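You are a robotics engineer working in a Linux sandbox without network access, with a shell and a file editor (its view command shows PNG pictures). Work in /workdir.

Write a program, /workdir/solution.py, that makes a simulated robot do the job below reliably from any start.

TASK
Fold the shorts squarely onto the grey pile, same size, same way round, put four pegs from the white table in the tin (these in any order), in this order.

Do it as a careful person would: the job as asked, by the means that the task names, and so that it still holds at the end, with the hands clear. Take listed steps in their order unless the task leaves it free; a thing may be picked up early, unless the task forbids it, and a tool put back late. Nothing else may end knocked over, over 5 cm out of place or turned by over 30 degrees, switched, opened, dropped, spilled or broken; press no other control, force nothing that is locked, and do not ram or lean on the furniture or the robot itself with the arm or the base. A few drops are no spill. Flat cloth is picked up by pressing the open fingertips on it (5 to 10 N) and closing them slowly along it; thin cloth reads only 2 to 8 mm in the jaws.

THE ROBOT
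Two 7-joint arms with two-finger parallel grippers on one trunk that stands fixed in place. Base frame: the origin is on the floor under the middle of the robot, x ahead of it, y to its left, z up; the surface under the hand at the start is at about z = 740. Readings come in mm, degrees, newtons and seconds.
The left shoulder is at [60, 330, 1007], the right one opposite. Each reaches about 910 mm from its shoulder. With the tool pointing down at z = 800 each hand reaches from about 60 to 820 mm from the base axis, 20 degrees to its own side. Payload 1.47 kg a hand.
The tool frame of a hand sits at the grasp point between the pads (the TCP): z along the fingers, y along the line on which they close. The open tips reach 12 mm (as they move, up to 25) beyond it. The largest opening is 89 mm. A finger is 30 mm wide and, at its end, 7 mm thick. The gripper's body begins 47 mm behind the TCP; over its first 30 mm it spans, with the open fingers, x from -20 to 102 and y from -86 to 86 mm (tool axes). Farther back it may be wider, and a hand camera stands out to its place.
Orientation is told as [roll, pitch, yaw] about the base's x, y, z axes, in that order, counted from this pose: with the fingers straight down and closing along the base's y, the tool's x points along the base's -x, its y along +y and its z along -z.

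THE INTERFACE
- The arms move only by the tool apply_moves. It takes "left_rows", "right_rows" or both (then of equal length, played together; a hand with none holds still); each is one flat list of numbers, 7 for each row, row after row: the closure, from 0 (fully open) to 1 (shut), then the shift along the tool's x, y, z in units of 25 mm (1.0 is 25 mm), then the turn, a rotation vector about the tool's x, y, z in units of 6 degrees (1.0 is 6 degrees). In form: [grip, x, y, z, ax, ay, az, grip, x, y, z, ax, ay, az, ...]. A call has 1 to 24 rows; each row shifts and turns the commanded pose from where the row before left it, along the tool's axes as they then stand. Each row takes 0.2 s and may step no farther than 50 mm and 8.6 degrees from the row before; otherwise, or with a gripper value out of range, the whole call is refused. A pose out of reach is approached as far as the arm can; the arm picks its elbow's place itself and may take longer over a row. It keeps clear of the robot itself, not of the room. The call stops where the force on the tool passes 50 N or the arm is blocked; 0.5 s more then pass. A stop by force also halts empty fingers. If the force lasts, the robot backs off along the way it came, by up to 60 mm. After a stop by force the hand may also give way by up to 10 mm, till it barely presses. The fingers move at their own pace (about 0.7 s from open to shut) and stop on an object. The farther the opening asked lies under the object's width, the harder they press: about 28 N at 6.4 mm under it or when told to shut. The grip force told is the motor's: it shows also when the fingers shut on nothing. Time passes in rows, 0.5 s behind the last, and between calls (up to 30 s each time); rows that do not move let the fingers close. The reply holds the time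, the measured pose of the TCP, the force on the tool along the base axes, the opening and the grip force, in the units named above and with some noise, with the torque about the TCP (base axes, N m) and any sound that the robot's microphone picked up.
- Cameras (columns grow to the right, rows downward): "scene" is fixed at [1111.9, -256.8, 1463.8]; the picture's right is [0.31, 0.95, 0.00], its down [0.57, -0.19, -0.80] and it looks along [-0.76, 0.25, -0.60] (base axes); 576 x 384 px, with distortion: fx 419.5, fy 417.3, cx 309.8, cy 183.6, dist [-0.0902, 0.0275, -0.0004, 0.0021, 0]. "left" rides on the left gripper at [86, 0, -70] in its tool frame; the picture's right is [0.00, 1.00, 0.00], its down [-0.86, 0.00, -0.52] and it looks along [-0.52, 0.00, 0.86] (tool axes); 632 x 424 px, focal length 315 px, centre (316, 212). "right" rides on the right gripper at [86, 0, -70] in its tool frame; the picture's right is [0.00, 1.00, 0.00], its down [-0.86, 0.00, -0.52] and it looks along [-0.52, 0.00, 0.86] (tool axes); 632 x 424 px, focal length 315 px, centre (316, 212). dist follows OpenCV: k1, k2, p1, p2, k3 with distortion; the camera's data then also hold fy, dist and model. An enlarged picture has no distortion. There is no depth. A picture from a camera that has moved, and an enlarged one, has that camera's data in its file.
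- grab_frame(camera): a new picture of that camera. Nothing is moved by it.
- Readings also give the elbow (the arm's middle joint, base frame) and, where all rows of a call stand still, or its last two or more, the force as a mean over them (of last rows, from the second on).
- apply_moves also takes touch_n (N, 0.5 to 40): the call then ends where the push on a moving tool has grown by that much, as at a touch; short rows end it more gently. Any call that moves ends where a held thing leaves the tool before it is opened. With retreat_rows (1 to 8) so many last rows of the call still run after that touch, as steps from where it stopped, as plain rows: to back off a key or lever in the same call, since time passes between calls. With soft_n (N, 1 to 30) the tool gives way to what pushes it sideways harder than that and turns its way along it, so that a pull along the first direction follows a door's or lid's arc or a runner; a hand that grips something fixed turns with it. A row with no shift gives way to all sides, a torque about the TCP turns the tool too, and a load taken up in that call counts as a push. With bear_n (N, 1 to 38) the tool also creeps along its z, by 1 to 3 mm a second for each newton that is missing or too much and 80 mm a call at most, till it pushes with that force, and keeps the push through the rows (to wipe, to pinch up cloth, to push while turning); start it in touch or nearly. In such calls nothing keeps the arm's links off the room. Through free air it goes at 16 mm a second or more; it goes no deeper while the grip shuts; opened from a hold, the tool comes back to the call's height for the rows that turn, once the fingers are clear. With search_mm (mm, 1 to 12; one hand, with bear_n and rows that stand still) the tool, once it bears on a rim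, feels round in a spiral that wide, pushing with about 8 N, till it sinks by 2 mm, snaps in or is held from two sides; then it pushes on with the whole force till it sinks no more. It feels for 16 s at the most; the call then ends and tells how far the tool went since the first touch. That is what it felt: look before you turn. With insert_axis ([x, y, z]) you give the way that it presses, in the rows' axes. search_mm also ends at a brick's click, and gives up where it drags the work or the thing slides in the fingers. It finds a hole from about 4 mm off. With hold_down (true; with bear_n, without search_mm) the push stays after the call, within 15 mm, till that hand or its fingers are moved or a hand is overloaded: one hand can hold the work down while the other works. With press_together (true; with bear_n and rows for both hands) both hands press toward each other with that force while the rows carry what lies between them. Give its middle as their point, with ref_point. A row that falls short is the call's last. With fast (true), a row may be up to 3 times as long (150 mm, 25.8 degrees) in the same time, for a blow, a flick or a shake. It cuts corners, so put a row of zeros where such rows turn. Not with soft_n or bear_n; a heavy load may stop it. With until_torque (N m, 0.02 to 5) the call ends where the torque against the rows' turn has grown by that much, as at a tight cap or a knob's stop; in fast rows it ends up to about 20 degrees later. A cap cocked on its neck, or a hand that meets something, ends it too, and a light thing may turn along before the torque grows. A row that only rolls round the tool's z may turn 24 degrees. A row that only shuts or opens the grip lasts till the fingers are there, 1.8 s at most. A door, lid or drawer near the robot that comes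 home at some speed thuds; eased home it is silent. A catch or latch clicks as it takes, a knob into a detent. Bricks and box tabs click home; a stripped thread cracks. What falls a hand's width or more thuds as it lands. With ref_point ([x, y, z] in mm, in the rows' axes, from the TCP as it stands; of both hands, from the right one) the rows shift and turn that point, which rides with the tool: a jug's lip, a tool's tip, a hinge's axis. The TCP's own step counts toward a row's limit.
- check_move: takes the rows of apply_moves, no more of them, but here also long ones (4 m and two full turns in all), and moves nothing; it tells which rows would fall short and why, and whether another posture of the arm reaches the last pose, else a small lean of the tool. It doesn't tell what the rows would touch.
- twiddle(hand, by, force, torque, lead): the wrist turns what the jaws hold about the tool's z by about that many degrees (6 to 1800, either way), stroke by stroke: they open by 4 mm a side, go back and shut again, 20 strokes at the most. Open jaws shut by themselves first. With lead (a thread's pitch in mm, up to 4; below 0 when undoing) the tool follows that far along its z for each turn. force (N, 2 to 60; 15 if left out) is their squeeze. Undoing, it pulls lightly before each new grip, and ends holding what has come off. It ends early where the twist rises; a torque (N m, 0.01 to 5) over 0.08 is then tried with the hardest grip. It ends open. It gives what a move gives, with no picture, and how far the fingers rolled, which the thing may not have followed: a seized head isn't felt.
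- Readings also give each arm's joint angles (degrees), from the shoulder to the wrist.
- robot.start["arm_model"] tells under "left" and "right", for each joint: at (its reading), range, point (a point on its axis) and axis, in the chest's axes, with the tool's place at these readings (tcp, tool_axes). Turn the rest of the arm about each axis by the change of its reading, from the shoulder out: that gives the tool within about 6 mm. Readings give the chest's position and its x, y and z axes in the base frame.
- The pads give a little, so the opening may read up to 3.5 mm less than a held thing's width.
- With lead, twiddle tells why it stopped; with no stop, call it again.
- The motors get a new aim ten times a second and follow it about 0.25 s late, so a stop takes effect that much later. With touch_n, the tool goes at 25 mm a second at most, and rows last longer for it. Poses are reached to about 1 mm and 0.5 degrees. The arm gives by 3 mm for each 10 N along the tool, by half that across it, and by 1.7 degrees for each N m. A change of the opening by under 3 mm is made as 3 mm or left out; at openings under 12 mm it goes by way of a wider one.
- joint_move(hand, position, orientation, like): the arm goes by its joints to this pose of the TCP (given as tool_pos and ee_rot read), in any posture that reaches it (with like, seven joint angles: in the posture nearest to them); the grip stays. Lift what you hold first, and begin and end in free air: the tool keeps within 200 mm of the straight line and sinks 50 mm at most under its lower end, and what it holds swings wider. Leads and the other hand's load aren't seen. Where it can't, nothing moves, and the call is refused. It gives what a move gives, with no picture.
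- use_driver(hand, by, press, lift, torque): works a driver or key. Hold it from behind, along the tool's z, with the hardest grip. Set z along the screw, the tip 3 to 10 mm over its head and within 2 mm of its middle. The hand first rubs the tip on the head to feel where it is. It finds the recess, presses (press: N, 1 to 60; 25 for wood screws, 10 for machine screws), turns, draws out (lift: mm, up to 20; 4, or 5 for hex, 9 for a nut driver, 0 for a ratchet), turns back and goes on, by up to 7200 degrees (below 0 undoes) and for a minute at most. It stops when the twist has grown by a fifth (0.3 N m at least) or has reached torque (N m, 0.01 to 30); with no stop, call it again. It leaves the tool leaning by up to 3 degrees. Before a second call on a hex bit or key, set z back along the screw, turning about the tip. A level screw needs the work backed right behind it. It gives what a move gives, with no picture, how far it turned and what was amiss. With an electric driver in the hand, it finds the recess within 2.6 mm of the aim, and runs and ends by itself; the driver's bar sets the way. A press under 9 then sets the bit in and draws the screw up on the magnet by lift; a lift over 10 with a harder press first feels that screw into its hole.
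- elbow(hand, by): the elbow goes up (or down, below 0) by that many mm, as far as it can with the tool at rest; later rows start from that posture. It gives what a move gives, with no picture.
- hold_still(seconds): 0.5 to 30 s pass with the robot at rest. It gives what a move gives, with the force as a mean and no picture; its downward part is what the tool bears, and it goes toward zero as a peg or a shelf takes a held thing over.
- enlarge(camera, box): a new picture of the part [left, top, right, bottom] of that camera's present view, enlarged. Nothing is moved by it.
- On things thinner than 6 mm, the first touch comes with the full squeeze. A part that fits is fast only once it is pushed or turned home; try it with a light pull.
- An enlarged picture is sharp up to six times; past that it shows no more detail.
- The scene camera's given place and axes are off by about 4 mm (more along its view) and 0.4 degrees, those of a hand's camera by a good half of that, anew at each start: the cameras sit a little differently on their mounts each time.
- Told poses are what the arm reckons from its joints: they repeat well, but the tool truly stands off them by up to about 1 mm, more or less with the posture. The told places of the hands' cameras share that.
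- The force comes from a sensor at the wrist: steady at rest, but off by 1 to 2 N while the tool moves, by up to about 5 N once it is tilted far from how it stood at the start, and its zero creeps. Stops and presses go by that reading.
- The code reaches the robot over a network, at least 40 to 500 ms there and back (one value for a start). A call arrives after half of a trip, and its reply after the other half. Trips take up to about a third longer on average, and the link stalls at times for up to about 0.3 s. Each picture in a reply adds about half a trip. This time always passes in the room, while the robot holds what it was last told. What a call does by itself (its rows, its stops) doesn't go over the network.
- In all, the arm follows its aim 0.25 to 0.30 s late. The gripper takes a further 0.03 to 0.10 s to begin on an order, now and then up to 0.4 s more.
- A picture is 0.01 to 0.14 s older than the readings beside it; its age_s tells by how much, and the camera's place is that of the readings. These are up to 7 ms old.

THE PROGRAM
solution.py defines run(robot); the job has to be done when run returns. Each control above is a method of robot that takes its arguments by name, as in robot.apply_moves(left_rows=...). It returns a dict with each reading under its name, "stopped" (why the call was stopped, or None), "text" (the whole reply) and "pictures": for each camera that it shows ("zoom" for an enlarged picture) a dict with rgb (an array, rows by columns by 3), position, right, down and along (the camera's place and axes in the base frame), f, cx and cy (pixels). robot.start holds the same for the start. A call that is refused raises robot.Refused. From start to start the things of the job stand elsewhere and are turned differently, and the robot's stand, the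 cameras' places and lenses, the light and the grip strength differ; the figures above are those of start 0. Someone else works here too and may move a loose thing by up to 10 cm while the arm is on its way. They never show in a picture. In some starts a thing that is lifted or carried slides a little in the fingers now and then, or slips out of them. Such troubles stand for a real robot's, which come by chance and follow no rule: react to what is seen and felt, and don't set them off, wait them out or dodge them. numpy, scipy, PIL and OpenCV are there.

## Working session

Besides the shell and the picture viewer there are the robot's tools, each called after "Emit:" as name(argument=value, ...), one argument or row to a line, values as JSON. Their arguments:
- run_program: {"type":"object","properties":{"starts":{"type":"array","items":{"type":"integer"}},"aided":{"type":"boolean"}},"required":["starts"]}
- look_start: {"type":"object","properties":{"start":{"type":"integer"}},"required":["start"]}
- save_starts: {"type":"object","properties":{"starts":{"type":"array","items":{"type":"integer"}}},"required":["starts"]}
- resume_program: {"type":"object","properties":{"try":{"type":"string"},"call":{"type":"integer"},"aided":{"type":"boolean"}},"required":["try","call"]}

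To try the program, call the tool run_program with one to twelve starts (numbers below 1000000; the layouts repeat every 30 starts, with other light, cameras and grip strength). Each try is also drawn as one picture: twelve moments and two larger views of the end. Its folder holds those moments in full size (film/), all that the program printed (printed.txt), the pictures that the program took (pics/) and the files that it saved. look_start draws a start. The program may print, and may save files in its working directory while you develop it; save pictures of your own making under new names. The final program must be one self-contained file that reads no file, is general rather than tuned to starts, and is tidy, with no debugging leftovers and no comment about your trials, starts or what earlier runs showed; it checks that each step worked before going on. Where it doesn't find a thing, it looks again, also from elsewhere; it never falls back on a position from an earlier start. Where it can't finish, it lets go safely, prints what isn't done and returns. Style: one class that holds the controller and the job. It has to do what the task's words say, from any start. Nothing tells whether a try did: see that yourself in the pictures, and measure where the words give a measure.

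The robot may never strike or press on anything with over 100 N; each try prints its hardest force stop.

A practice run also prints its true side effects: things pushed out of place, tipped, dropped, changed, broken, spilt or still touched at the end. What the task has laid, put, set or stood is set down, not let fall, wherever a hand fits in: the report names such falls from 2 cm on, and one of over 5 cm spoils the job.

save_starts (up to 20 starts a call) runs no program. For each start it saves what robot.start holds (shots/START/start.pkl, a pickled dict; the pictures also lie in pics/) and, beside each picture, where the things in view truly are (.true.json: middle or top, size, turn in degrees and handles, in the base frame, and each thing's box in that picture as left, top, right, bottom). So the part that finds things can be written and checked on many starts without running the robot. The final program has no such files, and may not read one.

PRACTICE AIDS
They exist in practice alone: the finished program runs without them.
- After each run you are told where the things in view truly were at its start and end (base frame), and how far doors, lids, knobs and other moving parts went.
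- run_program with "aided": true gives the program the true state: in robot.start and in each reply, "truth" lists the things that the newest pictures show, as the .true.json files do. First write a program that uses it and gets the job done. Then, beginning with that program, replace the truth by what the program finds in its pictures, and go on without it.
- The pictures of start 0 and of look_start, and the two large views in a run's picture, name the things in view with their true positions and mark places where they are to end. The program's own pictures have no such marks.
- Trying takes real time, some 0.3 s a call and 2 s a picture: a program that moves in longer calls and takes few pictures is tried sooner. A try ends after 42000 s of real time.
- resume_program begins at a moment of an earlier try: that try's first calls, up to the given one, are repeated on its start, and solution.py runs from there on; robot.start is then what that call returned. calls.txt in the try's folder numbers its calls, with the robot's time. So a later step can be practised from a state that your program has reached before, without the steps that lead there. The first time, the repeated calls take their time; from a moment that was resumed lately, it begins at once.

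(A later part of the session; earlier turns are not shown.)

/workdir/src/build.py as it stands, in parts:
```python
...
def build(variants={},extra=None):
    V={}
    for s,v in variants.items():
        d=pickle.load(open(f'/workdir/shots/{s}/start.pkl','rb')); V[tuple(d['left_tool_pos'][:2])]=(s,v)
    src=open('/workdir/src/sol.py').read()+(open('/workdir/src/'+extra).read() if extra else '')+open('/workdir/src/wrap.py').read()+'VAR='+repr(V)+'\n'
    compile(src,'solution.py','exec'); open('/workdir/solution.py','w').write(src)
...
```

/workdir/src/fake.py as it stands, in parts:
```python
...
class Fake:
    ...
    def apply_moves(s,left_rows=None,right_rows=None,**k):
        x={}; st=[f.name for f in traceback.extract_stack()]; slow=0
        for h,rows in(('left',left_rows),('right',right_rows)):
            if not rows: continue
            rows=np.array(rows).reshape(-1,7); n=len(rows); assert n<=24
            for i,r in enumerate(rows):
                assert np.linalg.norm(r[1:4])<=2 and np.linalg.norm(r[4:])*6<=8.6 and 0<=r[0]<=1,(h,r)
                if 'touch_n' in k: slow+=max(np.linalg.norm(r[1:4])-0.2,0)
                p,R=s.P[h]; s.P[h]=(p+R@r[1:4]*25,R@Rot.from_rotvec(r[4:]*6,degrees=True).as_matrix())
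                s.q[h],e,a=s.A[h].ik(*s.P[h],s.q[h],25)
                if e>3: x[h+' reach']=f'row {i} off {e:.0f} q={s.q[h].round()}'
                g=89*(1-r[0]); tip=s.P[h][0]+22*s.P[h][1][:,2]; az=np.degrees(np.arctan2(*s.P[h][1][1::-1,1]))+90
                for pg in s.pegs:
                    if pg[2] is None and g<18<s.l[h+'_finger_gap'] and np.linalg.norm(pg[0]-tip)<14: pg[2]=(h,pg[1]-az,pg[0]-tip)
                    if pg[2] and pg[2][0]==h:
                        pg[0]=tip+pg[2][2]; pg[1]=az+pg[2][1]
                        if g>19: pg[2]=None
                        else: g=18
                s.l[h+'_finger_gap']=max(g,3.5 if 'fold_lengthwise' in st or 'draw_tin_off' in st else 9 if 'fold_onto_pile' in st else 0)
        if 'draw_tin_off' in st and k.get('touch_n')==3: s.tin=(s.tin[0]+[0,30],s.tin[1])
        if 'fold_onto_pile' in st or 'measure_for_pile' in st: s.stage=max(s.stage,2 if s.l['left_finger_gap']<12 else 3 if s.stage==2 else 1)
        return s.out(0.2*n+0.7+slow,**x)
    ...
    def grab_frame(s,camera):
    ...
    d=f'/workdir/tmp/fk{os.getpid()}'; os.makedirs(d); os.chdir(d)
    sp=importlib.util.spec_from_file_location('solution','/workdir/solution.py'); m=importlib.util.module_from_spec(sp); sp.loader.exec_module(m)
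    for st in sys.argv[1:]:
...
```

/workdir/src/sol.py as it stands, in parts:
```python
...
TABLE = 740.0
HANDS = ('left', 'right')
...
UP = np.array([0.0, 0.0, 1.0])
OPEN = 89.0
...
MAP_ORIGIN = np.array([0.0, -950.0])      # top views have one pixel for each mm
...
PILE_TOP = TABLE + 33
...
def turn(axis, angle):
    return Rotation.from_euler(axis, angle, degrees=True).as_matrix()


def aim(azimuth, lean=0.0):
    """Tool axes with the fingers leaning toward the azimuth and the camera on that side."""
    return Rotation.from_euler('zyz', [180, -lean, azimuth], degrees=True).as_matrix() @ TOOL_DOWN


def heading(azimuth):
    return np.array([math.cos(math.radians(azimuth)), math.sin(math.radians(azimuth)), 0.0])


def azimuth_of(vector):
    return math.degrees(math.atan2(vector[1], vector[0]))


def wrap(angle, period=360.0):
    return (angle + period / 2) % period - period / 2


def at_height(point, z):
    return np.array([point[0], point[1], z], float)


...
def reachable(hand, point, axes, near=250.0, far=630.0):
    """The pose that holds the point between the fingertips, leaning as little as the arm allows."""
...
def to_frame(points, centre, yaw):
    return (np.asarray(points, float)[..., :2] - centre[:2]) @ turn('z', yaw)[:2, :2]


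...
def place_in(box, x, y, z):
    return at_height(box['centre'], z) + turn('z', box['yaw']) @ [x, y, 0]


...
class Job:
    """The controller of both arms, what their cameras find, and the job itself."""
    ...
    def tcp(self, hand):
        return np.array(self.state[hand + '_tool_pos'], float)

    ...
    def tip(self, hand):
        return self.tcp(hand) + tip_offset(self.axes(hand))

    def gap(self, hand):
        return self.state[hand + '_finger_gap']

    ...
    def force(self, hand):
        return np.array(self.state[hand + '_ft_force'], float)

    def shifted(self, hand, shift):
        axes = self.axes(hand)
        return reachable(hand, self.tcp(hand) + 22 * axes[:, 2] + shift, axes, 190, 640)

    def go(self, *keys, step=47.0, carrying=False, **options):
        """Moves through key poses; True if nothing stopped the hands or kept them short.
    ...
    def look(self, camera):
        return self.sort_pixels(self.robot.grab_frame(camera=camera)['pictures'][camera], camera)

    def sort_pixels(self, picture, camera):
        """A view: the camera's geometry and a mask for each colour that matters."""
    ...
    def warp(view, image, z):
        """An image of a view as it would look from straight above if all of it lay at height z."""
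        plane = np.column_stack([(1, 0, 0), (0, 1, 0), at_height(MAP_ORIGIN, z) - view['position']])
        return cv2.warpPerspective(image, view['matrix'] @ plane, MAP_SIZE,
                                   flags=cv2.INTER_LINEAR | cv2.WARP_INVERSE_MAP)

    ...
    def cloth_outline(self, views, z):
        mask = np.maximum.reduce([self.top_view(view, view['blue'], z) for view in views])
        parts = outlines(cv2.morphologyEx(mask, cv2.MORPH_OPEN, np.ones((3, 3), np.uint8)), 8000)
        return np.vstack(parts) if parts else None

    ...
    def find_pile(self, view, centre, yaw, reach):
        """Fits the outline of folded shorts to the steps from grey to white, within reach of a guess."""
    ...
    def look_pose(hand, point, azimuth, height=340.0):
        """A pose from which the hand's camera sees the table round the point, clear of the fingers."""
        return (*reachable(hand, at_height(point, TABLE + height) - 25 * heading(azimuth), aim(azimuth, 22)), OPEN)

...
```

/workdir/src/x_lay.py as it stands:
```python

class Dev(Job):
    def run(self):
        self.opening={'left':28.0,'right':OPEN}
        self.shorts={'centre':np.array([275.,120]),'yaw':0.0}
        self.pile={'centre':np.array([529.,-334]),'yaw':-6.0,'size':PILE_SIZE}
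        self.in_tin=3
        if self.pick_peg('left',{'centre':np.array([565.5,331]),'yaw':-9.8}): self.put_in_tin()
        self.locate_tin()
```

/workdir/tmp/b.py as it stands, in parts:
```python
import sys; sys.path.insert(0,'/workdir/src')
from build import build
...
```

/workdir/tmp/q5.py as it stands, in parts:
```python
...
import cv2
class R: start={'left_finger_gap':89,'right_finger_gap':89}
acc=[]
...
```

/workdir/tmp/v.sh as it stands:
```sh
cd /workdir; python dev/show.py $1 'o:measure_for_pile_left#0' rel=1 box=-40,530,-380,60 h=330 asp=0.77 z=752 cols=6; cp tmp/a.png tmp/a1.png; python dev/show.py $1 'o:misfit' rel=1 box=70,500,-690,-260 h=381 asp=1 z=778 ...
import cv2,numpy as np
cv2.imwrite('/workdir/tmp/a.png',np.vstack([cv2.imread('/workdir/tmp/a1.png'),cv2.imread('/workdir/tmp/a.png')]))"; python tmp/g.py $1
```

```bash
cd /workdir; cat > tmp/u.py <<'EOF'
# measures unaided tries: tmp/ends.py holds the true end poses copied from the report
import sys,glob,json,cv2,numpy as np
sys.path.insert(0,'/workdir/src'); sys.path.insert(0,'/workdir/tmp')
from sol import *
from ends import E
class R: start={'left_finger_gap':89,'right_finger_gap':89}
j=Job(R); tiles=[]; tiles1=[]; half=np.array([139,158.5])
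def load(f):
    p=json.load(open(f[:-3]+'json')); p['rgb']=cv2.imread(f)[...,::-1].copy(); return p
def crop(p,v,c,yaw,z,w,h):
    im=j.warp(v,p['rgb'],z); Rm=turn('z',yaw)[:2,:2]
    A=Rm@np.array([[0,-1],[-1,0.]]); b=c-MAP_ORIGIN-A@[w/2,h/2]
    return cv2.warpAffine(im,np.c_[A,b],(w,h),flags=cv2.INTER_LINEAR|cv2.WARP_INVERSE_MAP)[...,::-1].copy()
for d in sorted(sum((glob.glob(f'runs/{a}_*') for a in sys.argv[1:]),[])):
    st=int(d.split('start')[1]); (x,y,a),pts=E[st]; c,yaw=np.array([x,y],float),a+90
    fs=sorted(glob.glob(d+'/pics/*.png'))[3:]; cams=''.join(f.split('_')[-1][0] for f in fs); k=cams.index('lrrr')
    p=load(fs[k+3]); v=j.sort_pixels(p,'right'); o=to_frame(j.cloth_outline([v],PILE_TOP+10),c,yaw)
    f=lambda p:(np.concatenate([-p.min(0),p.max(0)])-np.tile(half,2)).round().astype(int)
    P=to_frame(np.array(pts),c,yaw)
    print(str(st).ljust(7),'L%-2d'%(st%30),'outline n,r,f,l',f(o),'size',(np.ptp(o,axis=0)-2*half).round(),'true corners r,f,l',f(P)[1:],P.round().astype(int).tolist())
    t=crop(p,v,c,yaw,PILE_TOP+10,390,360); cv2.rectangle(t,(195-158,180-139),(195+158,180+139),(0,255,255),1); cv2.putText(t,f'{st} L{st%30}',(4,16),0,0.55,(0,0,255),2); tiles.append(t)
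    p=load(fs[k]); v=j.sort_pixels(p,'left'); o=j.cloth_outline([v],TABLE+10)
    t=cv2.resize(crop(p,v,(o.min(0)+o.max(0))/2,0,TABLE+12,420,540),(280,360)); tiles1.append(t)
rows=[np.hstack([a,b]) for a,b in zip(tiles1,tiles)]
while len(rows)%3: rows.append(rows[0]*0)
cv2.imwrite('tmp/a.png',np.vstack([np.hstack(rows[i:i+3]) for i in range(0,len(rows),3)]))
EOF
cat > tmp/ends.py <<'EOF'
E={954190:((595,-395,-86),[(600,-509),(684,-530),(731,-433),(727,-424),(718,-238)]),
873013:((529,-502,-91),[(569,-644),(602,-659),(676,-555),(673,-524),(677,-356)]),
727625:((481,-393,-93),[(492,-527),(526,-558),(614,-440),(602,-420),(603,-242)]),
123750:((631,-443,-88),[(665,-573),(714,-593),(779,-486),(769,-463),(766,-287)]),
250773:((528,-334,-95),[(538,-438),(598,-486),(671,-389),(668,-360),(685,-195)]),
378802:((618,-296,-87),[(642,-419),(692,-455),(760,-316),(733,-329),(730,-139)]),
691776:((532,-345,-88),[(559,-488),(605,-509),(672,-380),(675,-359),(662,-189)]),
931032:((571,-351,-87),[(612,-486),(660,-501),(693,-395),(684,-388),(676,-203)]),
834467:((574,-502,-89),[(620,-628),(661,-635),(714,-537),(711,-526),(707,-340)]),
699188:((529,-407,-90),[(560,-543),(612,-552),(668,-458),(661,-433),(665,-259)]),
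}
EOF
python tmp/u.py 027; cat runs/027*/printed.txt
```

```text
123750  L0  outline n,r,f,l [ 1 -8  5  0] size [ 7. -8.] true corners r,f,l [-6  7 -7] [[29, -131], [78, -153], [146, -48], [137, -25], [140, 151]]
250773  L3  outline n,r,f,l [ -7 -13   8   5] size [ 1. -9.] true corners r,f,l [-13   8  -6] [[19, -103], [83, -145], [147, -42], [142, -14], [144, 152]]
378802  L22 outline n,r,f,l [ 9  3 -1  1] size [8. 4.] true corners r,f,l [ 4  2 -8] [[18, -124], [66, -163], [141, -27], [113, -39], [120, 151]]
691776  L6  outline n,r,f,l [-3  8  8  0] size [4. 8.] true corners r,f,l [ 8  3 -7] [[22, -144], [67, -166], [139, -40], [142, -19], [135, 151]]
699188  L8  outline n,r,f,l [  3 -10   0  -4] size [  3. -15.] true corners r,f,l [-14   0 -10] [[31, -136], [83, -145], [139, -51], [132, -26], [136, 148]]
727625  L5  outline n,r,f,l [10  8 -4  3] size [ 6. 11.] true corners r,f,l [ 4 -4 -1] [[18, -133], [54, -162], [135, -40], [122, -21], [114, 157]]
834467  L17 outline n,r,f,l [ -3 -23  -1   1] size [ -4. -22.] true corners r,f,l [-24   0   1] [[44, -127], [85, -134], [139, -37], [137, -26], [136, 160]]
873013  L13 outline n,r,f,l [-6 -5 11 -2] size [ 5. -7.] true corners r,f,l [ -3   9 -10] [[42, -141], [76, -156], [148, -50], [144, -19], [145, 149]]
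931032  L12 outline n,r,f,l [ 19  -3 -22 -10] size [ -3. -14.] true corners r,f,l [ -4 -19 -16] [[34, -137], [81, -154], [120, -50], [111, -43], [113, 142]]
954190  L10 outline n,r,f,l [  3 -15  -1  -4] size [  3. -19.] true corners r,f,l [-18  -5 -10] [[-3, -114], [79, -141], [133, -47], [130, -38], [134, 148]]
```

View /workdir/tmp/a.png

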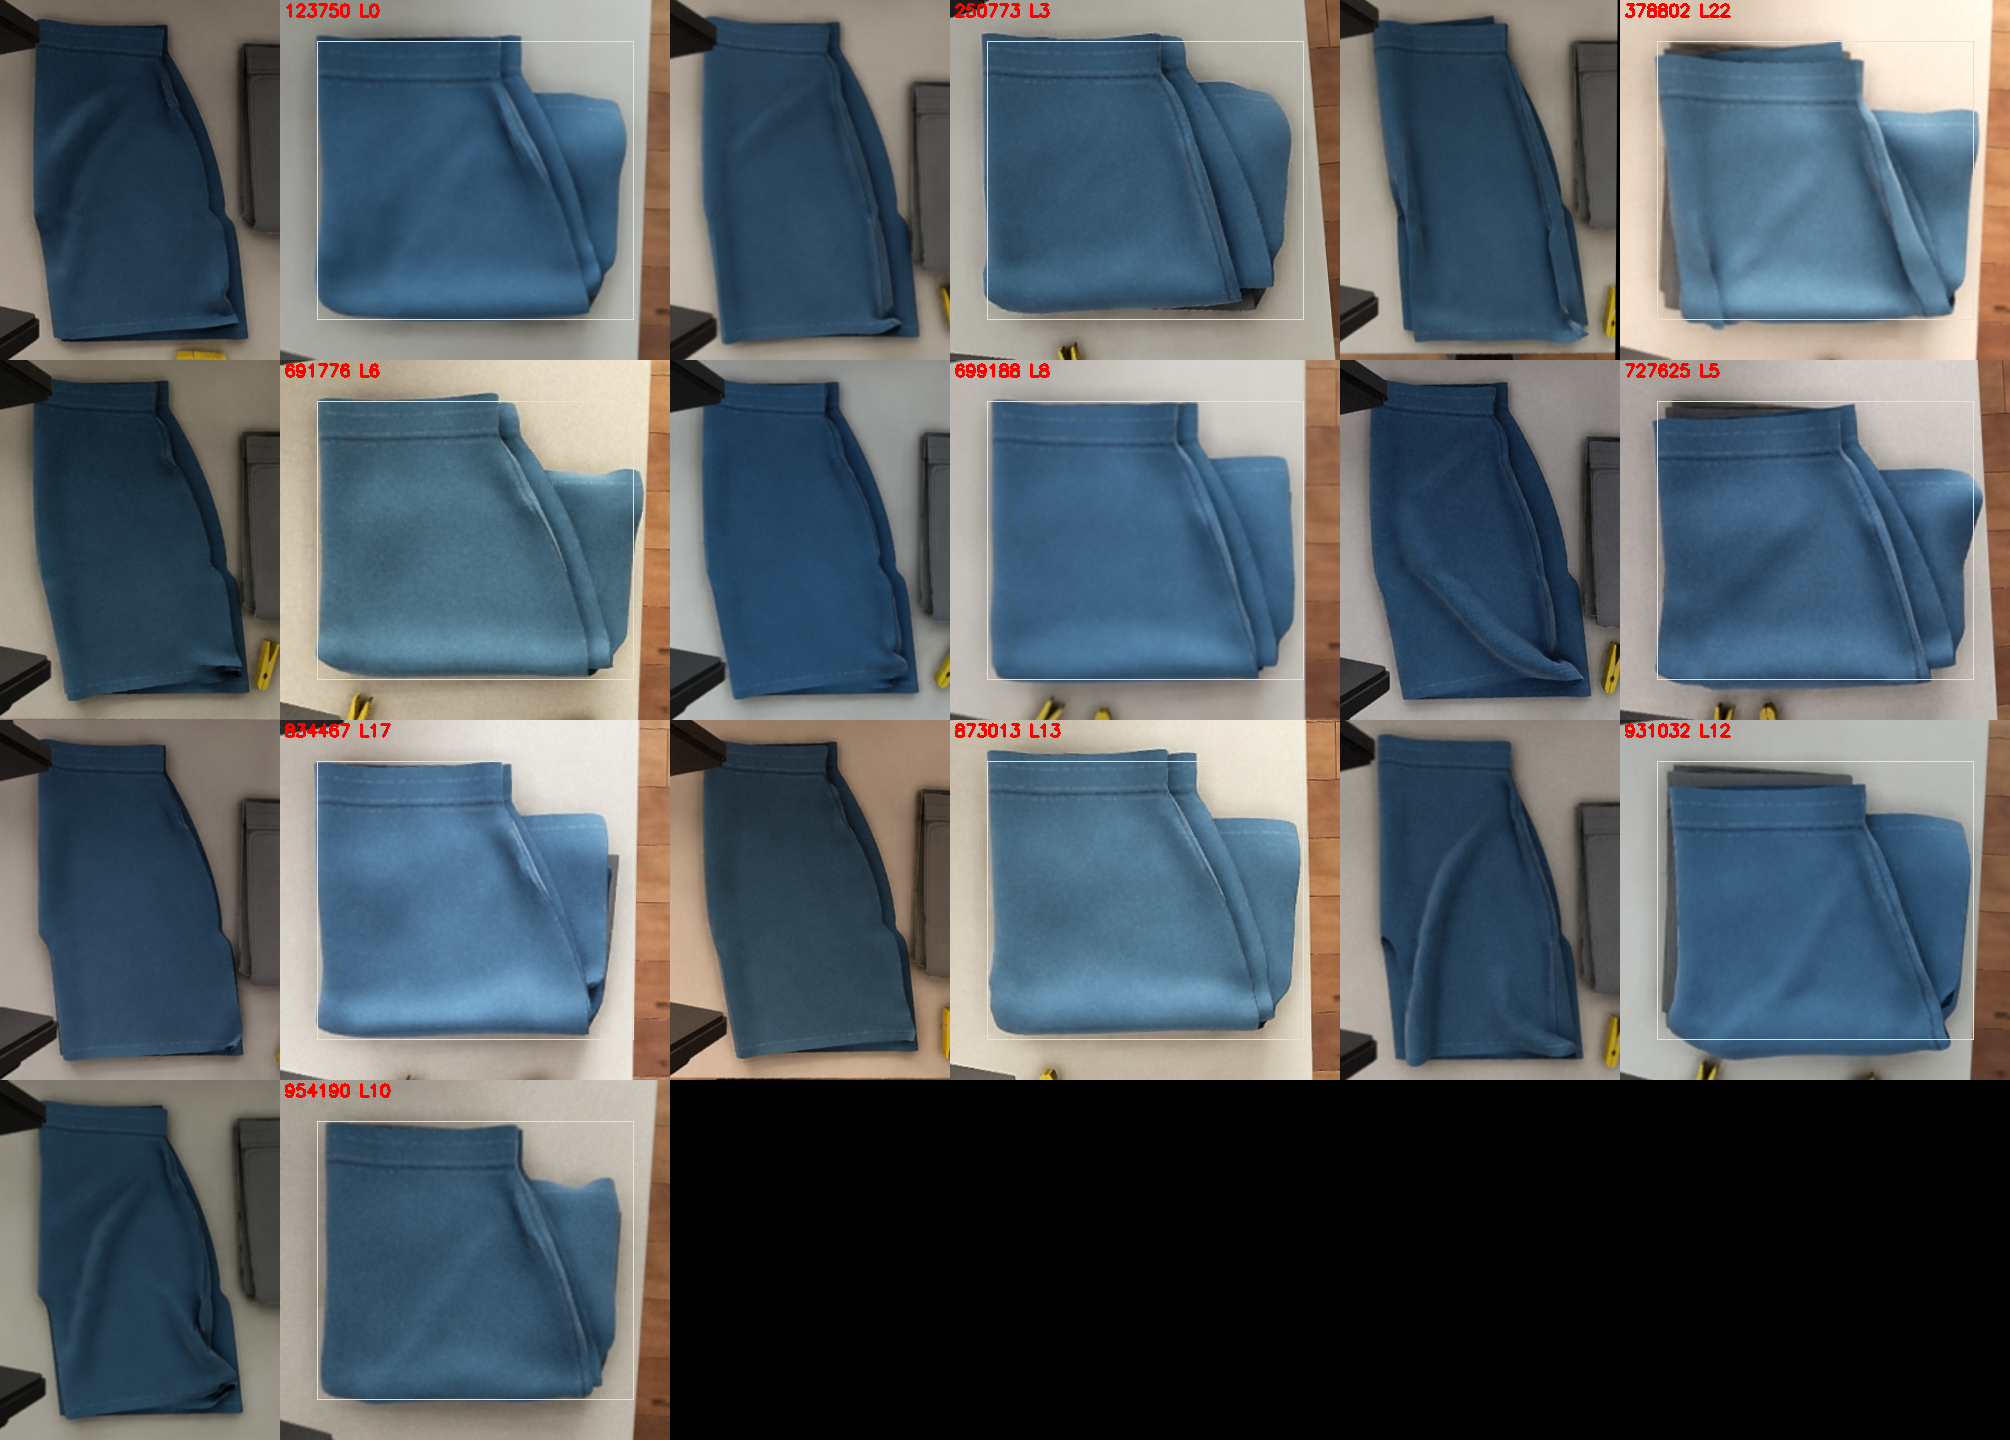

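```bash
cd /workdir; cat > tmp/u2.py <<'EOF'
import sys,glob,json,cv2,numpy as np
sys.path.insert(0,'/workdir/src'); sys.path.insert(0,'/workdir/tmp')
from sol import *
from ends import E
class R: start={'left_finger_gap':89,'right_finger_gap':89}
j=Job(R)
def load(f):
    p=json.load(open(f[:-3]+'json')); p['rgb']=cv2.imread(f)[...,::-1].copy(); return p
ims=[]
for d in sorted(sum((glob.glob(f'runs/{a}_*') for a in sys.argv[1:]),[])):
    st=int(d.split('start')[1]); (x,y,a),pts=E[st]; c,yaw=np.array([x,y],float),a+90
    fs=sorted(glob.glob(d+'/pics/*.png'))[3:]; cams=''.join(f.split('_')[-1][0] for f in fs); k=cams.index('lrrr')
    j.state={'right_finger_gap':89}; A=j.find_pile(j.sort_pixels(load(fs[k+1]),'right'),c+[10,0],0,130)
    j.state={'right_finger_gap':9}; B=j.find_pile(j.sort_pixels(load(fs[k+2]),'right'),A['centre'],A['yaw'],110); B['centre']=place_in(B,-2,6,0)[:2]
    print(st,[(to_frame(P['centre'],c,yaw).round().tolist(),round(float(P['yaw']-yaw),1)) for P in (A,B)])
    if st in(931032,378802): ims.append(np.hstack([load(f)['rgb'] for f in fs[k+1:k+4]]))
cv2.imwrite('tmp/a.png',np.vstack(ims)[...,::-1])
EOF
python tmp/u2.py 027
```

```text
123750 [([-1.0, 4.0], 0.0), ([2.0, 2.0], -1.0)]
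250773 [([-9.0, -9.0], 6.0), ([5.0, 2.0], -1.6)]
378802 [([0.0, 2.0], 0.2), ([2.0, -0.0], -0.1)]
691776 [([1.0, -0.0], -0.4), ([2.0, -2.0], -1.0)]
699188 [([1.0, 1.0], 1.0), ([2.0, -2.0], -0.3)]
727625 [([-4.0, -4.0], 3.9), ([5.0, -4.0], -0.4)]
834467 [([0.0, 1.0], -0.1), ([4.0, 4.0], -0.5)]
873013 [([5.0, 0.0], -0.4), ([4.0, -1.0], -0.1)]
931032 [([-2.0, -1.0], 0.2), ([-0.0, -1.0], -0.2)]
954190 [([-1.0, 1.0], 0.3), ([2.0, -1.0], -0.9)]
```

View /workdir/tmp/a.png

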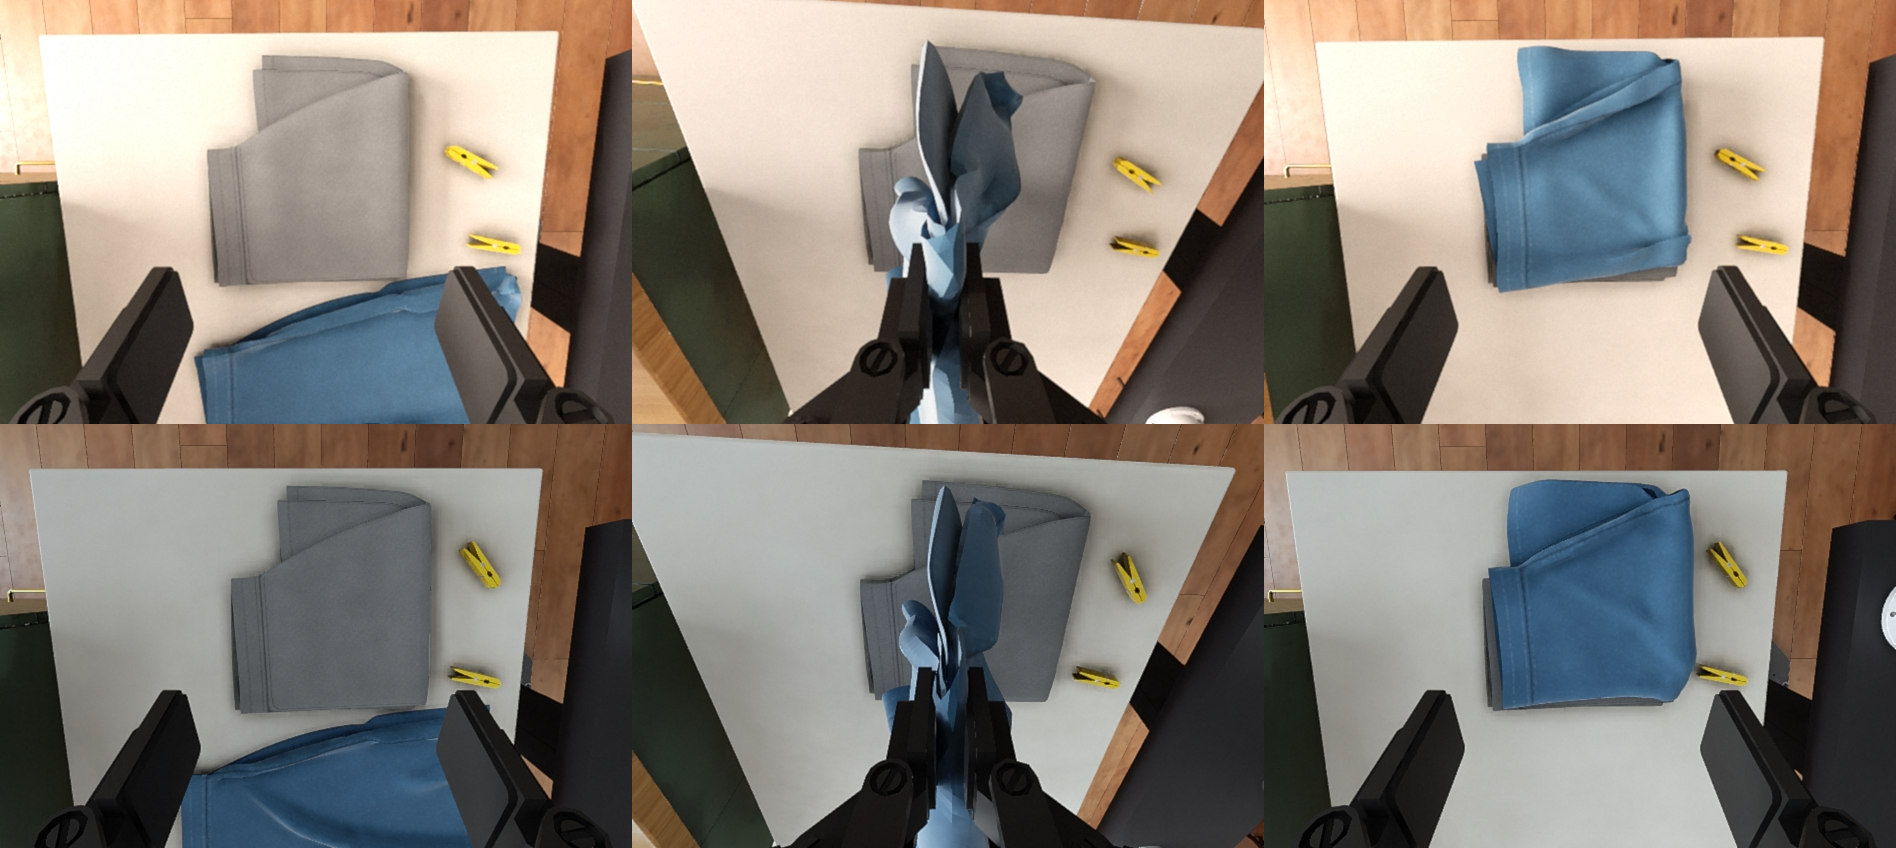

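View /workdir/runs/027_start931032/film.png

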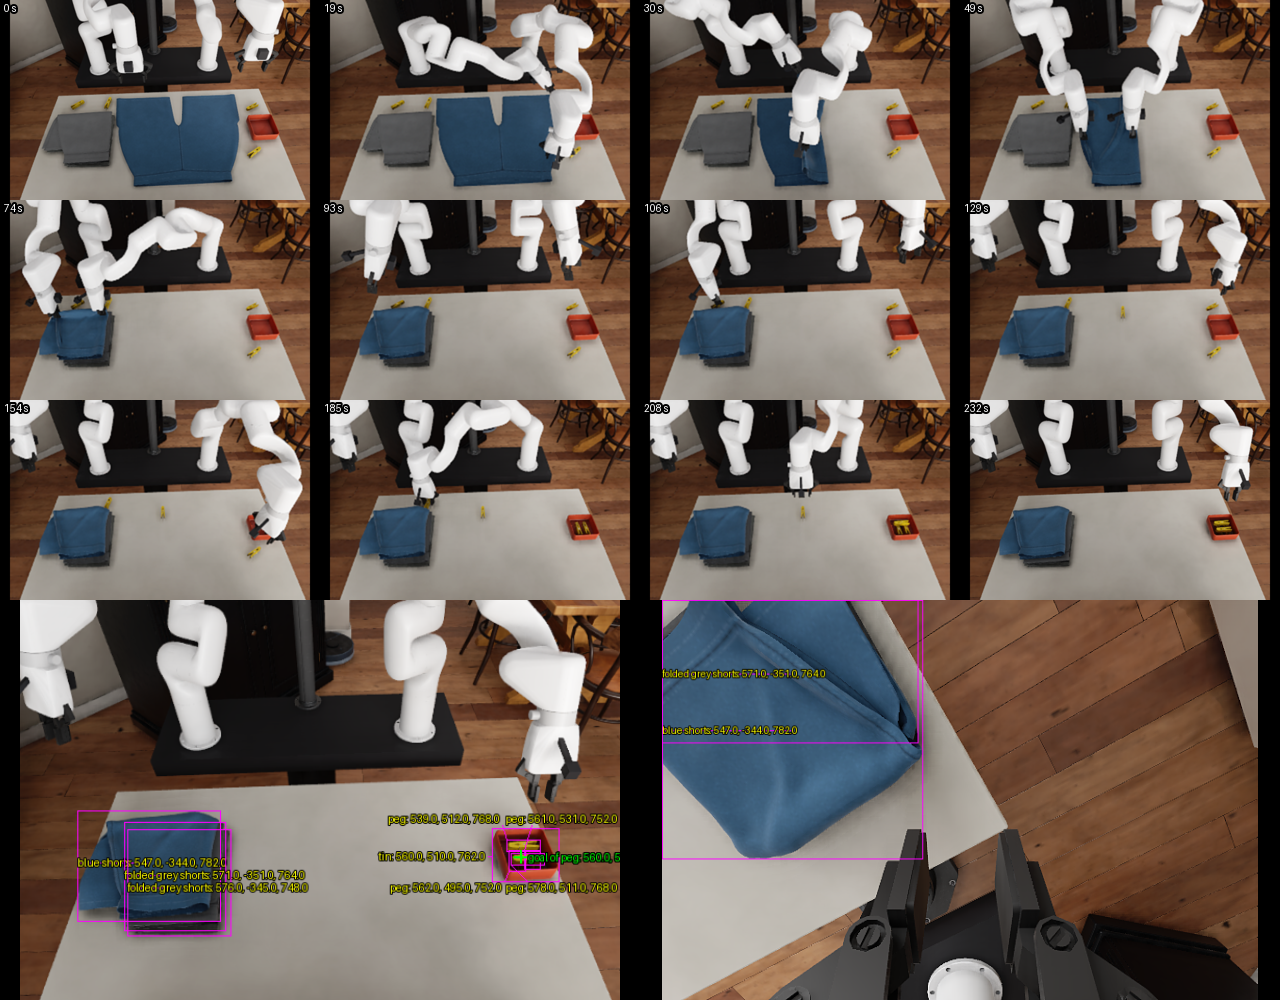

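```bash
cd /workdir; sed -n 18,40p runs/027_start931032/calls.txt | tr '\n' ';'; cat > tmp/rel.py <<'EOF'
import sys
V=sys.argv[1]
dev='''
class Dev(Job):
    def rep(self,tag):
        l=self.robot.grab_frame(camera='scene'); T=l['truth']
        S=[t for t in T if t['name']=='blue shorts'][0]
        print(tag,'top',S['top_z'],'mid',S['centre'],'corners',np.array(S['corners']).astype(int).tolist(),'neck',S['neck'],'gaps',[self.gap(h) for h in HANDS],'f',[self.force(h).round().tolist() for h in HANDS])
        for c in V.get('pics',()): self.robot.grab_frame(camera=c)
    def run(self):
        self.opening={h:0.0 for h in HANDS}
        tips={h:self.tip(h) for h in HANDS}
        yaw=azimuth_of(tips['left']-tips['right'])-90; back=-heading(yaw); axes=aim(yaw-90)
        print({h:t.round() for h,t in tips.items()})
        self.rep('held')
        def above(far, height):
            return {hand: (*reachable(hand, at_height(tip + far * back, PILE_TOP + height), axes, 190, 640), 10.0) for hand, tip in tips.items()}
        keys=[{hand: self.shifted(hand, far * back + rise * UP) for hand in HANDS} for far, rise in V.get('rel', ((15, 12), (45, 35), (45, 80)))]
        first={**{hand: (self.tcp(hand) + V.get('b',8) * back, None, V.get('o',32.0)) for hand in HANDS}, 'rows': V.get('r',2)}
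        if V.get('split'):
            for k in [first]+keys:
                self.go(k,step=20); self.rep('key')
        else: self.go(first,*keys,step=V.get('st',20))
        self.rep('released')
        for far, height in V.get('pat',((10, 16), (25, 10))):
            self.go(above(far, 70), above(far, height + 15), step=25)
            self.go(above(far, height), step=5, touch_n=8)
            self.go(above(far, 70), step=15)
            self.rep('pat')
        mid=(tips['left']+tips['right'])/2-100*back
        self.go({'right':self.look_pose('right',mid,-90,350),'left':(*reachable('left',at_height(mid+[-80,330,0],TABLE+110),aim(-90,55)),OPEN)})
        self.misfit2()
    def misfit2(self):
        self.look('right'); self.look('left')
V=%s
'''%V
s=open('/workdir/src/sol.py').read()+dev+'\nVAR={}\n'+open('/workdir/src/wrap.py').read()
open('/workdir/solution.py','w').write(s)
EOF
python tmp/rel.py "dict(pics=('left','right'))"
```

```text
18 44.4 s grab_frame;19 44.8 s grab_frame;20 47.5 s apply_moves;21 49.2 s apply_moves;22 50.8 s apply_moves;23 60.7 s apply_moves;24 64.0 s apply_moves;25 67.2 s apply_moves;26 67.5 s grab_frame;27 70.6 s apply_moves;28 74.4 s apply_moves;29 77.0 s apply_moves;30 78.6 s apply_moves;31 80.1 s apply_moves;32 81.9 s apply_moves;33 83.3 s apply_moves;34 84.8 s apply_moves;35 86.5 s apply_moves;36 89.5 s apply_moves;37 89.8 s grab_frame;38 93.0 s joint_move;39 93.9 s apply_moves;40 94.2 s grab_frame;
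```

```bash
cd /workdir && ls && ls runs | tail -20 && cmp src/sol.py solution.py; wc -l src/sol.py solution.py; cat tmp/rel.py
```

```text
dev
pics
runs
shots
solution.py
src
start0
tmp
023_start25
025_start115
025_start25
025_start55
025_start85
026_start115
026_start145
026_start25
026_start55
026_start85
027_start123750
027_start250773
027_start378802
027_start691776
027_start699188
027_start727625
027_start834467
027_start873013
027_start931032
027_start954190
   923 src/sol.py
  1007 solution.py
  1930 total
import sys
V=sys.argv[1]
dev='''
class Dev(Job):
    def rep(self,tag):
        l=self.robot.grab_frame(camera='scene'); T=l['truth']
        S=[t for t in T if t['name']=='blue shorts'][0]
        print(tag,'top',S['top_z'],'mid',S['centre'],'corners',np.array(S['corners']).astype(int).tolist(),'neck',S['neck'],'gaps',[self.gap(h) for h in HANDS],'f',[self.force(h).round().tolist() for h in HANDS])
        for c in V.get('pics',()): self.robot.grab_frame(camera=c)
    def run(self):
        self.opening={h:0.0 for h in HANDS}
        tips={h:self.tip(h) for h in HANDS}
        yaw=azimuth_of(tips['left']-tips['right'])-90; back=-heading(yaw); axes=aim(yaw-90)
        print({h:t.round() for h,t in tips.items()})
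        self.rep('held')
        def above(far, height):
            return {hand: (*reachable(hand, at_height(tip + far * back, PILE_TOP + height), axes, 190, 640), 10.0) for hand, tip in tips.items()}
        keys=[{hand: self.shifted(hand, far * back + rise * UP) for hand in HANDS} for far, rise in V.get('rel', ((15, 12), (45, 35), (45, 80)))]
        first={**{hand: (self.tcp(hand) + V.get('b',8) * back, None, V.get('o',32.0)) for hand in HANDS}, 'rows': V.get('r',2)}
        if V.get('split'):
            for k in [first]+keys:
                self.go(k,step=20); self.rep('key')
        else: self.go(first,*keys,step=V.get('st',20))
        self.rep('released')
        for far, height in V.get('pat',((10, 16), (25, 10))):
            self.go(above(far, 70), above(far, height + 15), step=25)
            self.go(above(far, height), step=5, touch_n=8)
            self.go(above(far, 70), step=15)
            self.rep('pat')
        mid=(tips['left']+tips['right'])/2-100*back
        self.go({'right':self.look_pose('right',mid,-90,350),'left':(*reachable('left',at_height(mid+[-80,330,0],TABLE+110),aim(-90,55)),OPEN)})
        self.misfit2()
    def misfit2(self):
        self.look('right'); self.look('left')
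V=%s
'''%V
s=open('/workdir/src/sol.py').read()+dev+'\nVAR={}\n'+open('/workdir/src/wrap.py').read()
open('/workdir/solution.py','w').write(s)cmp: EOF on ‘src/sol.py’ after byte 50083, line 923
```

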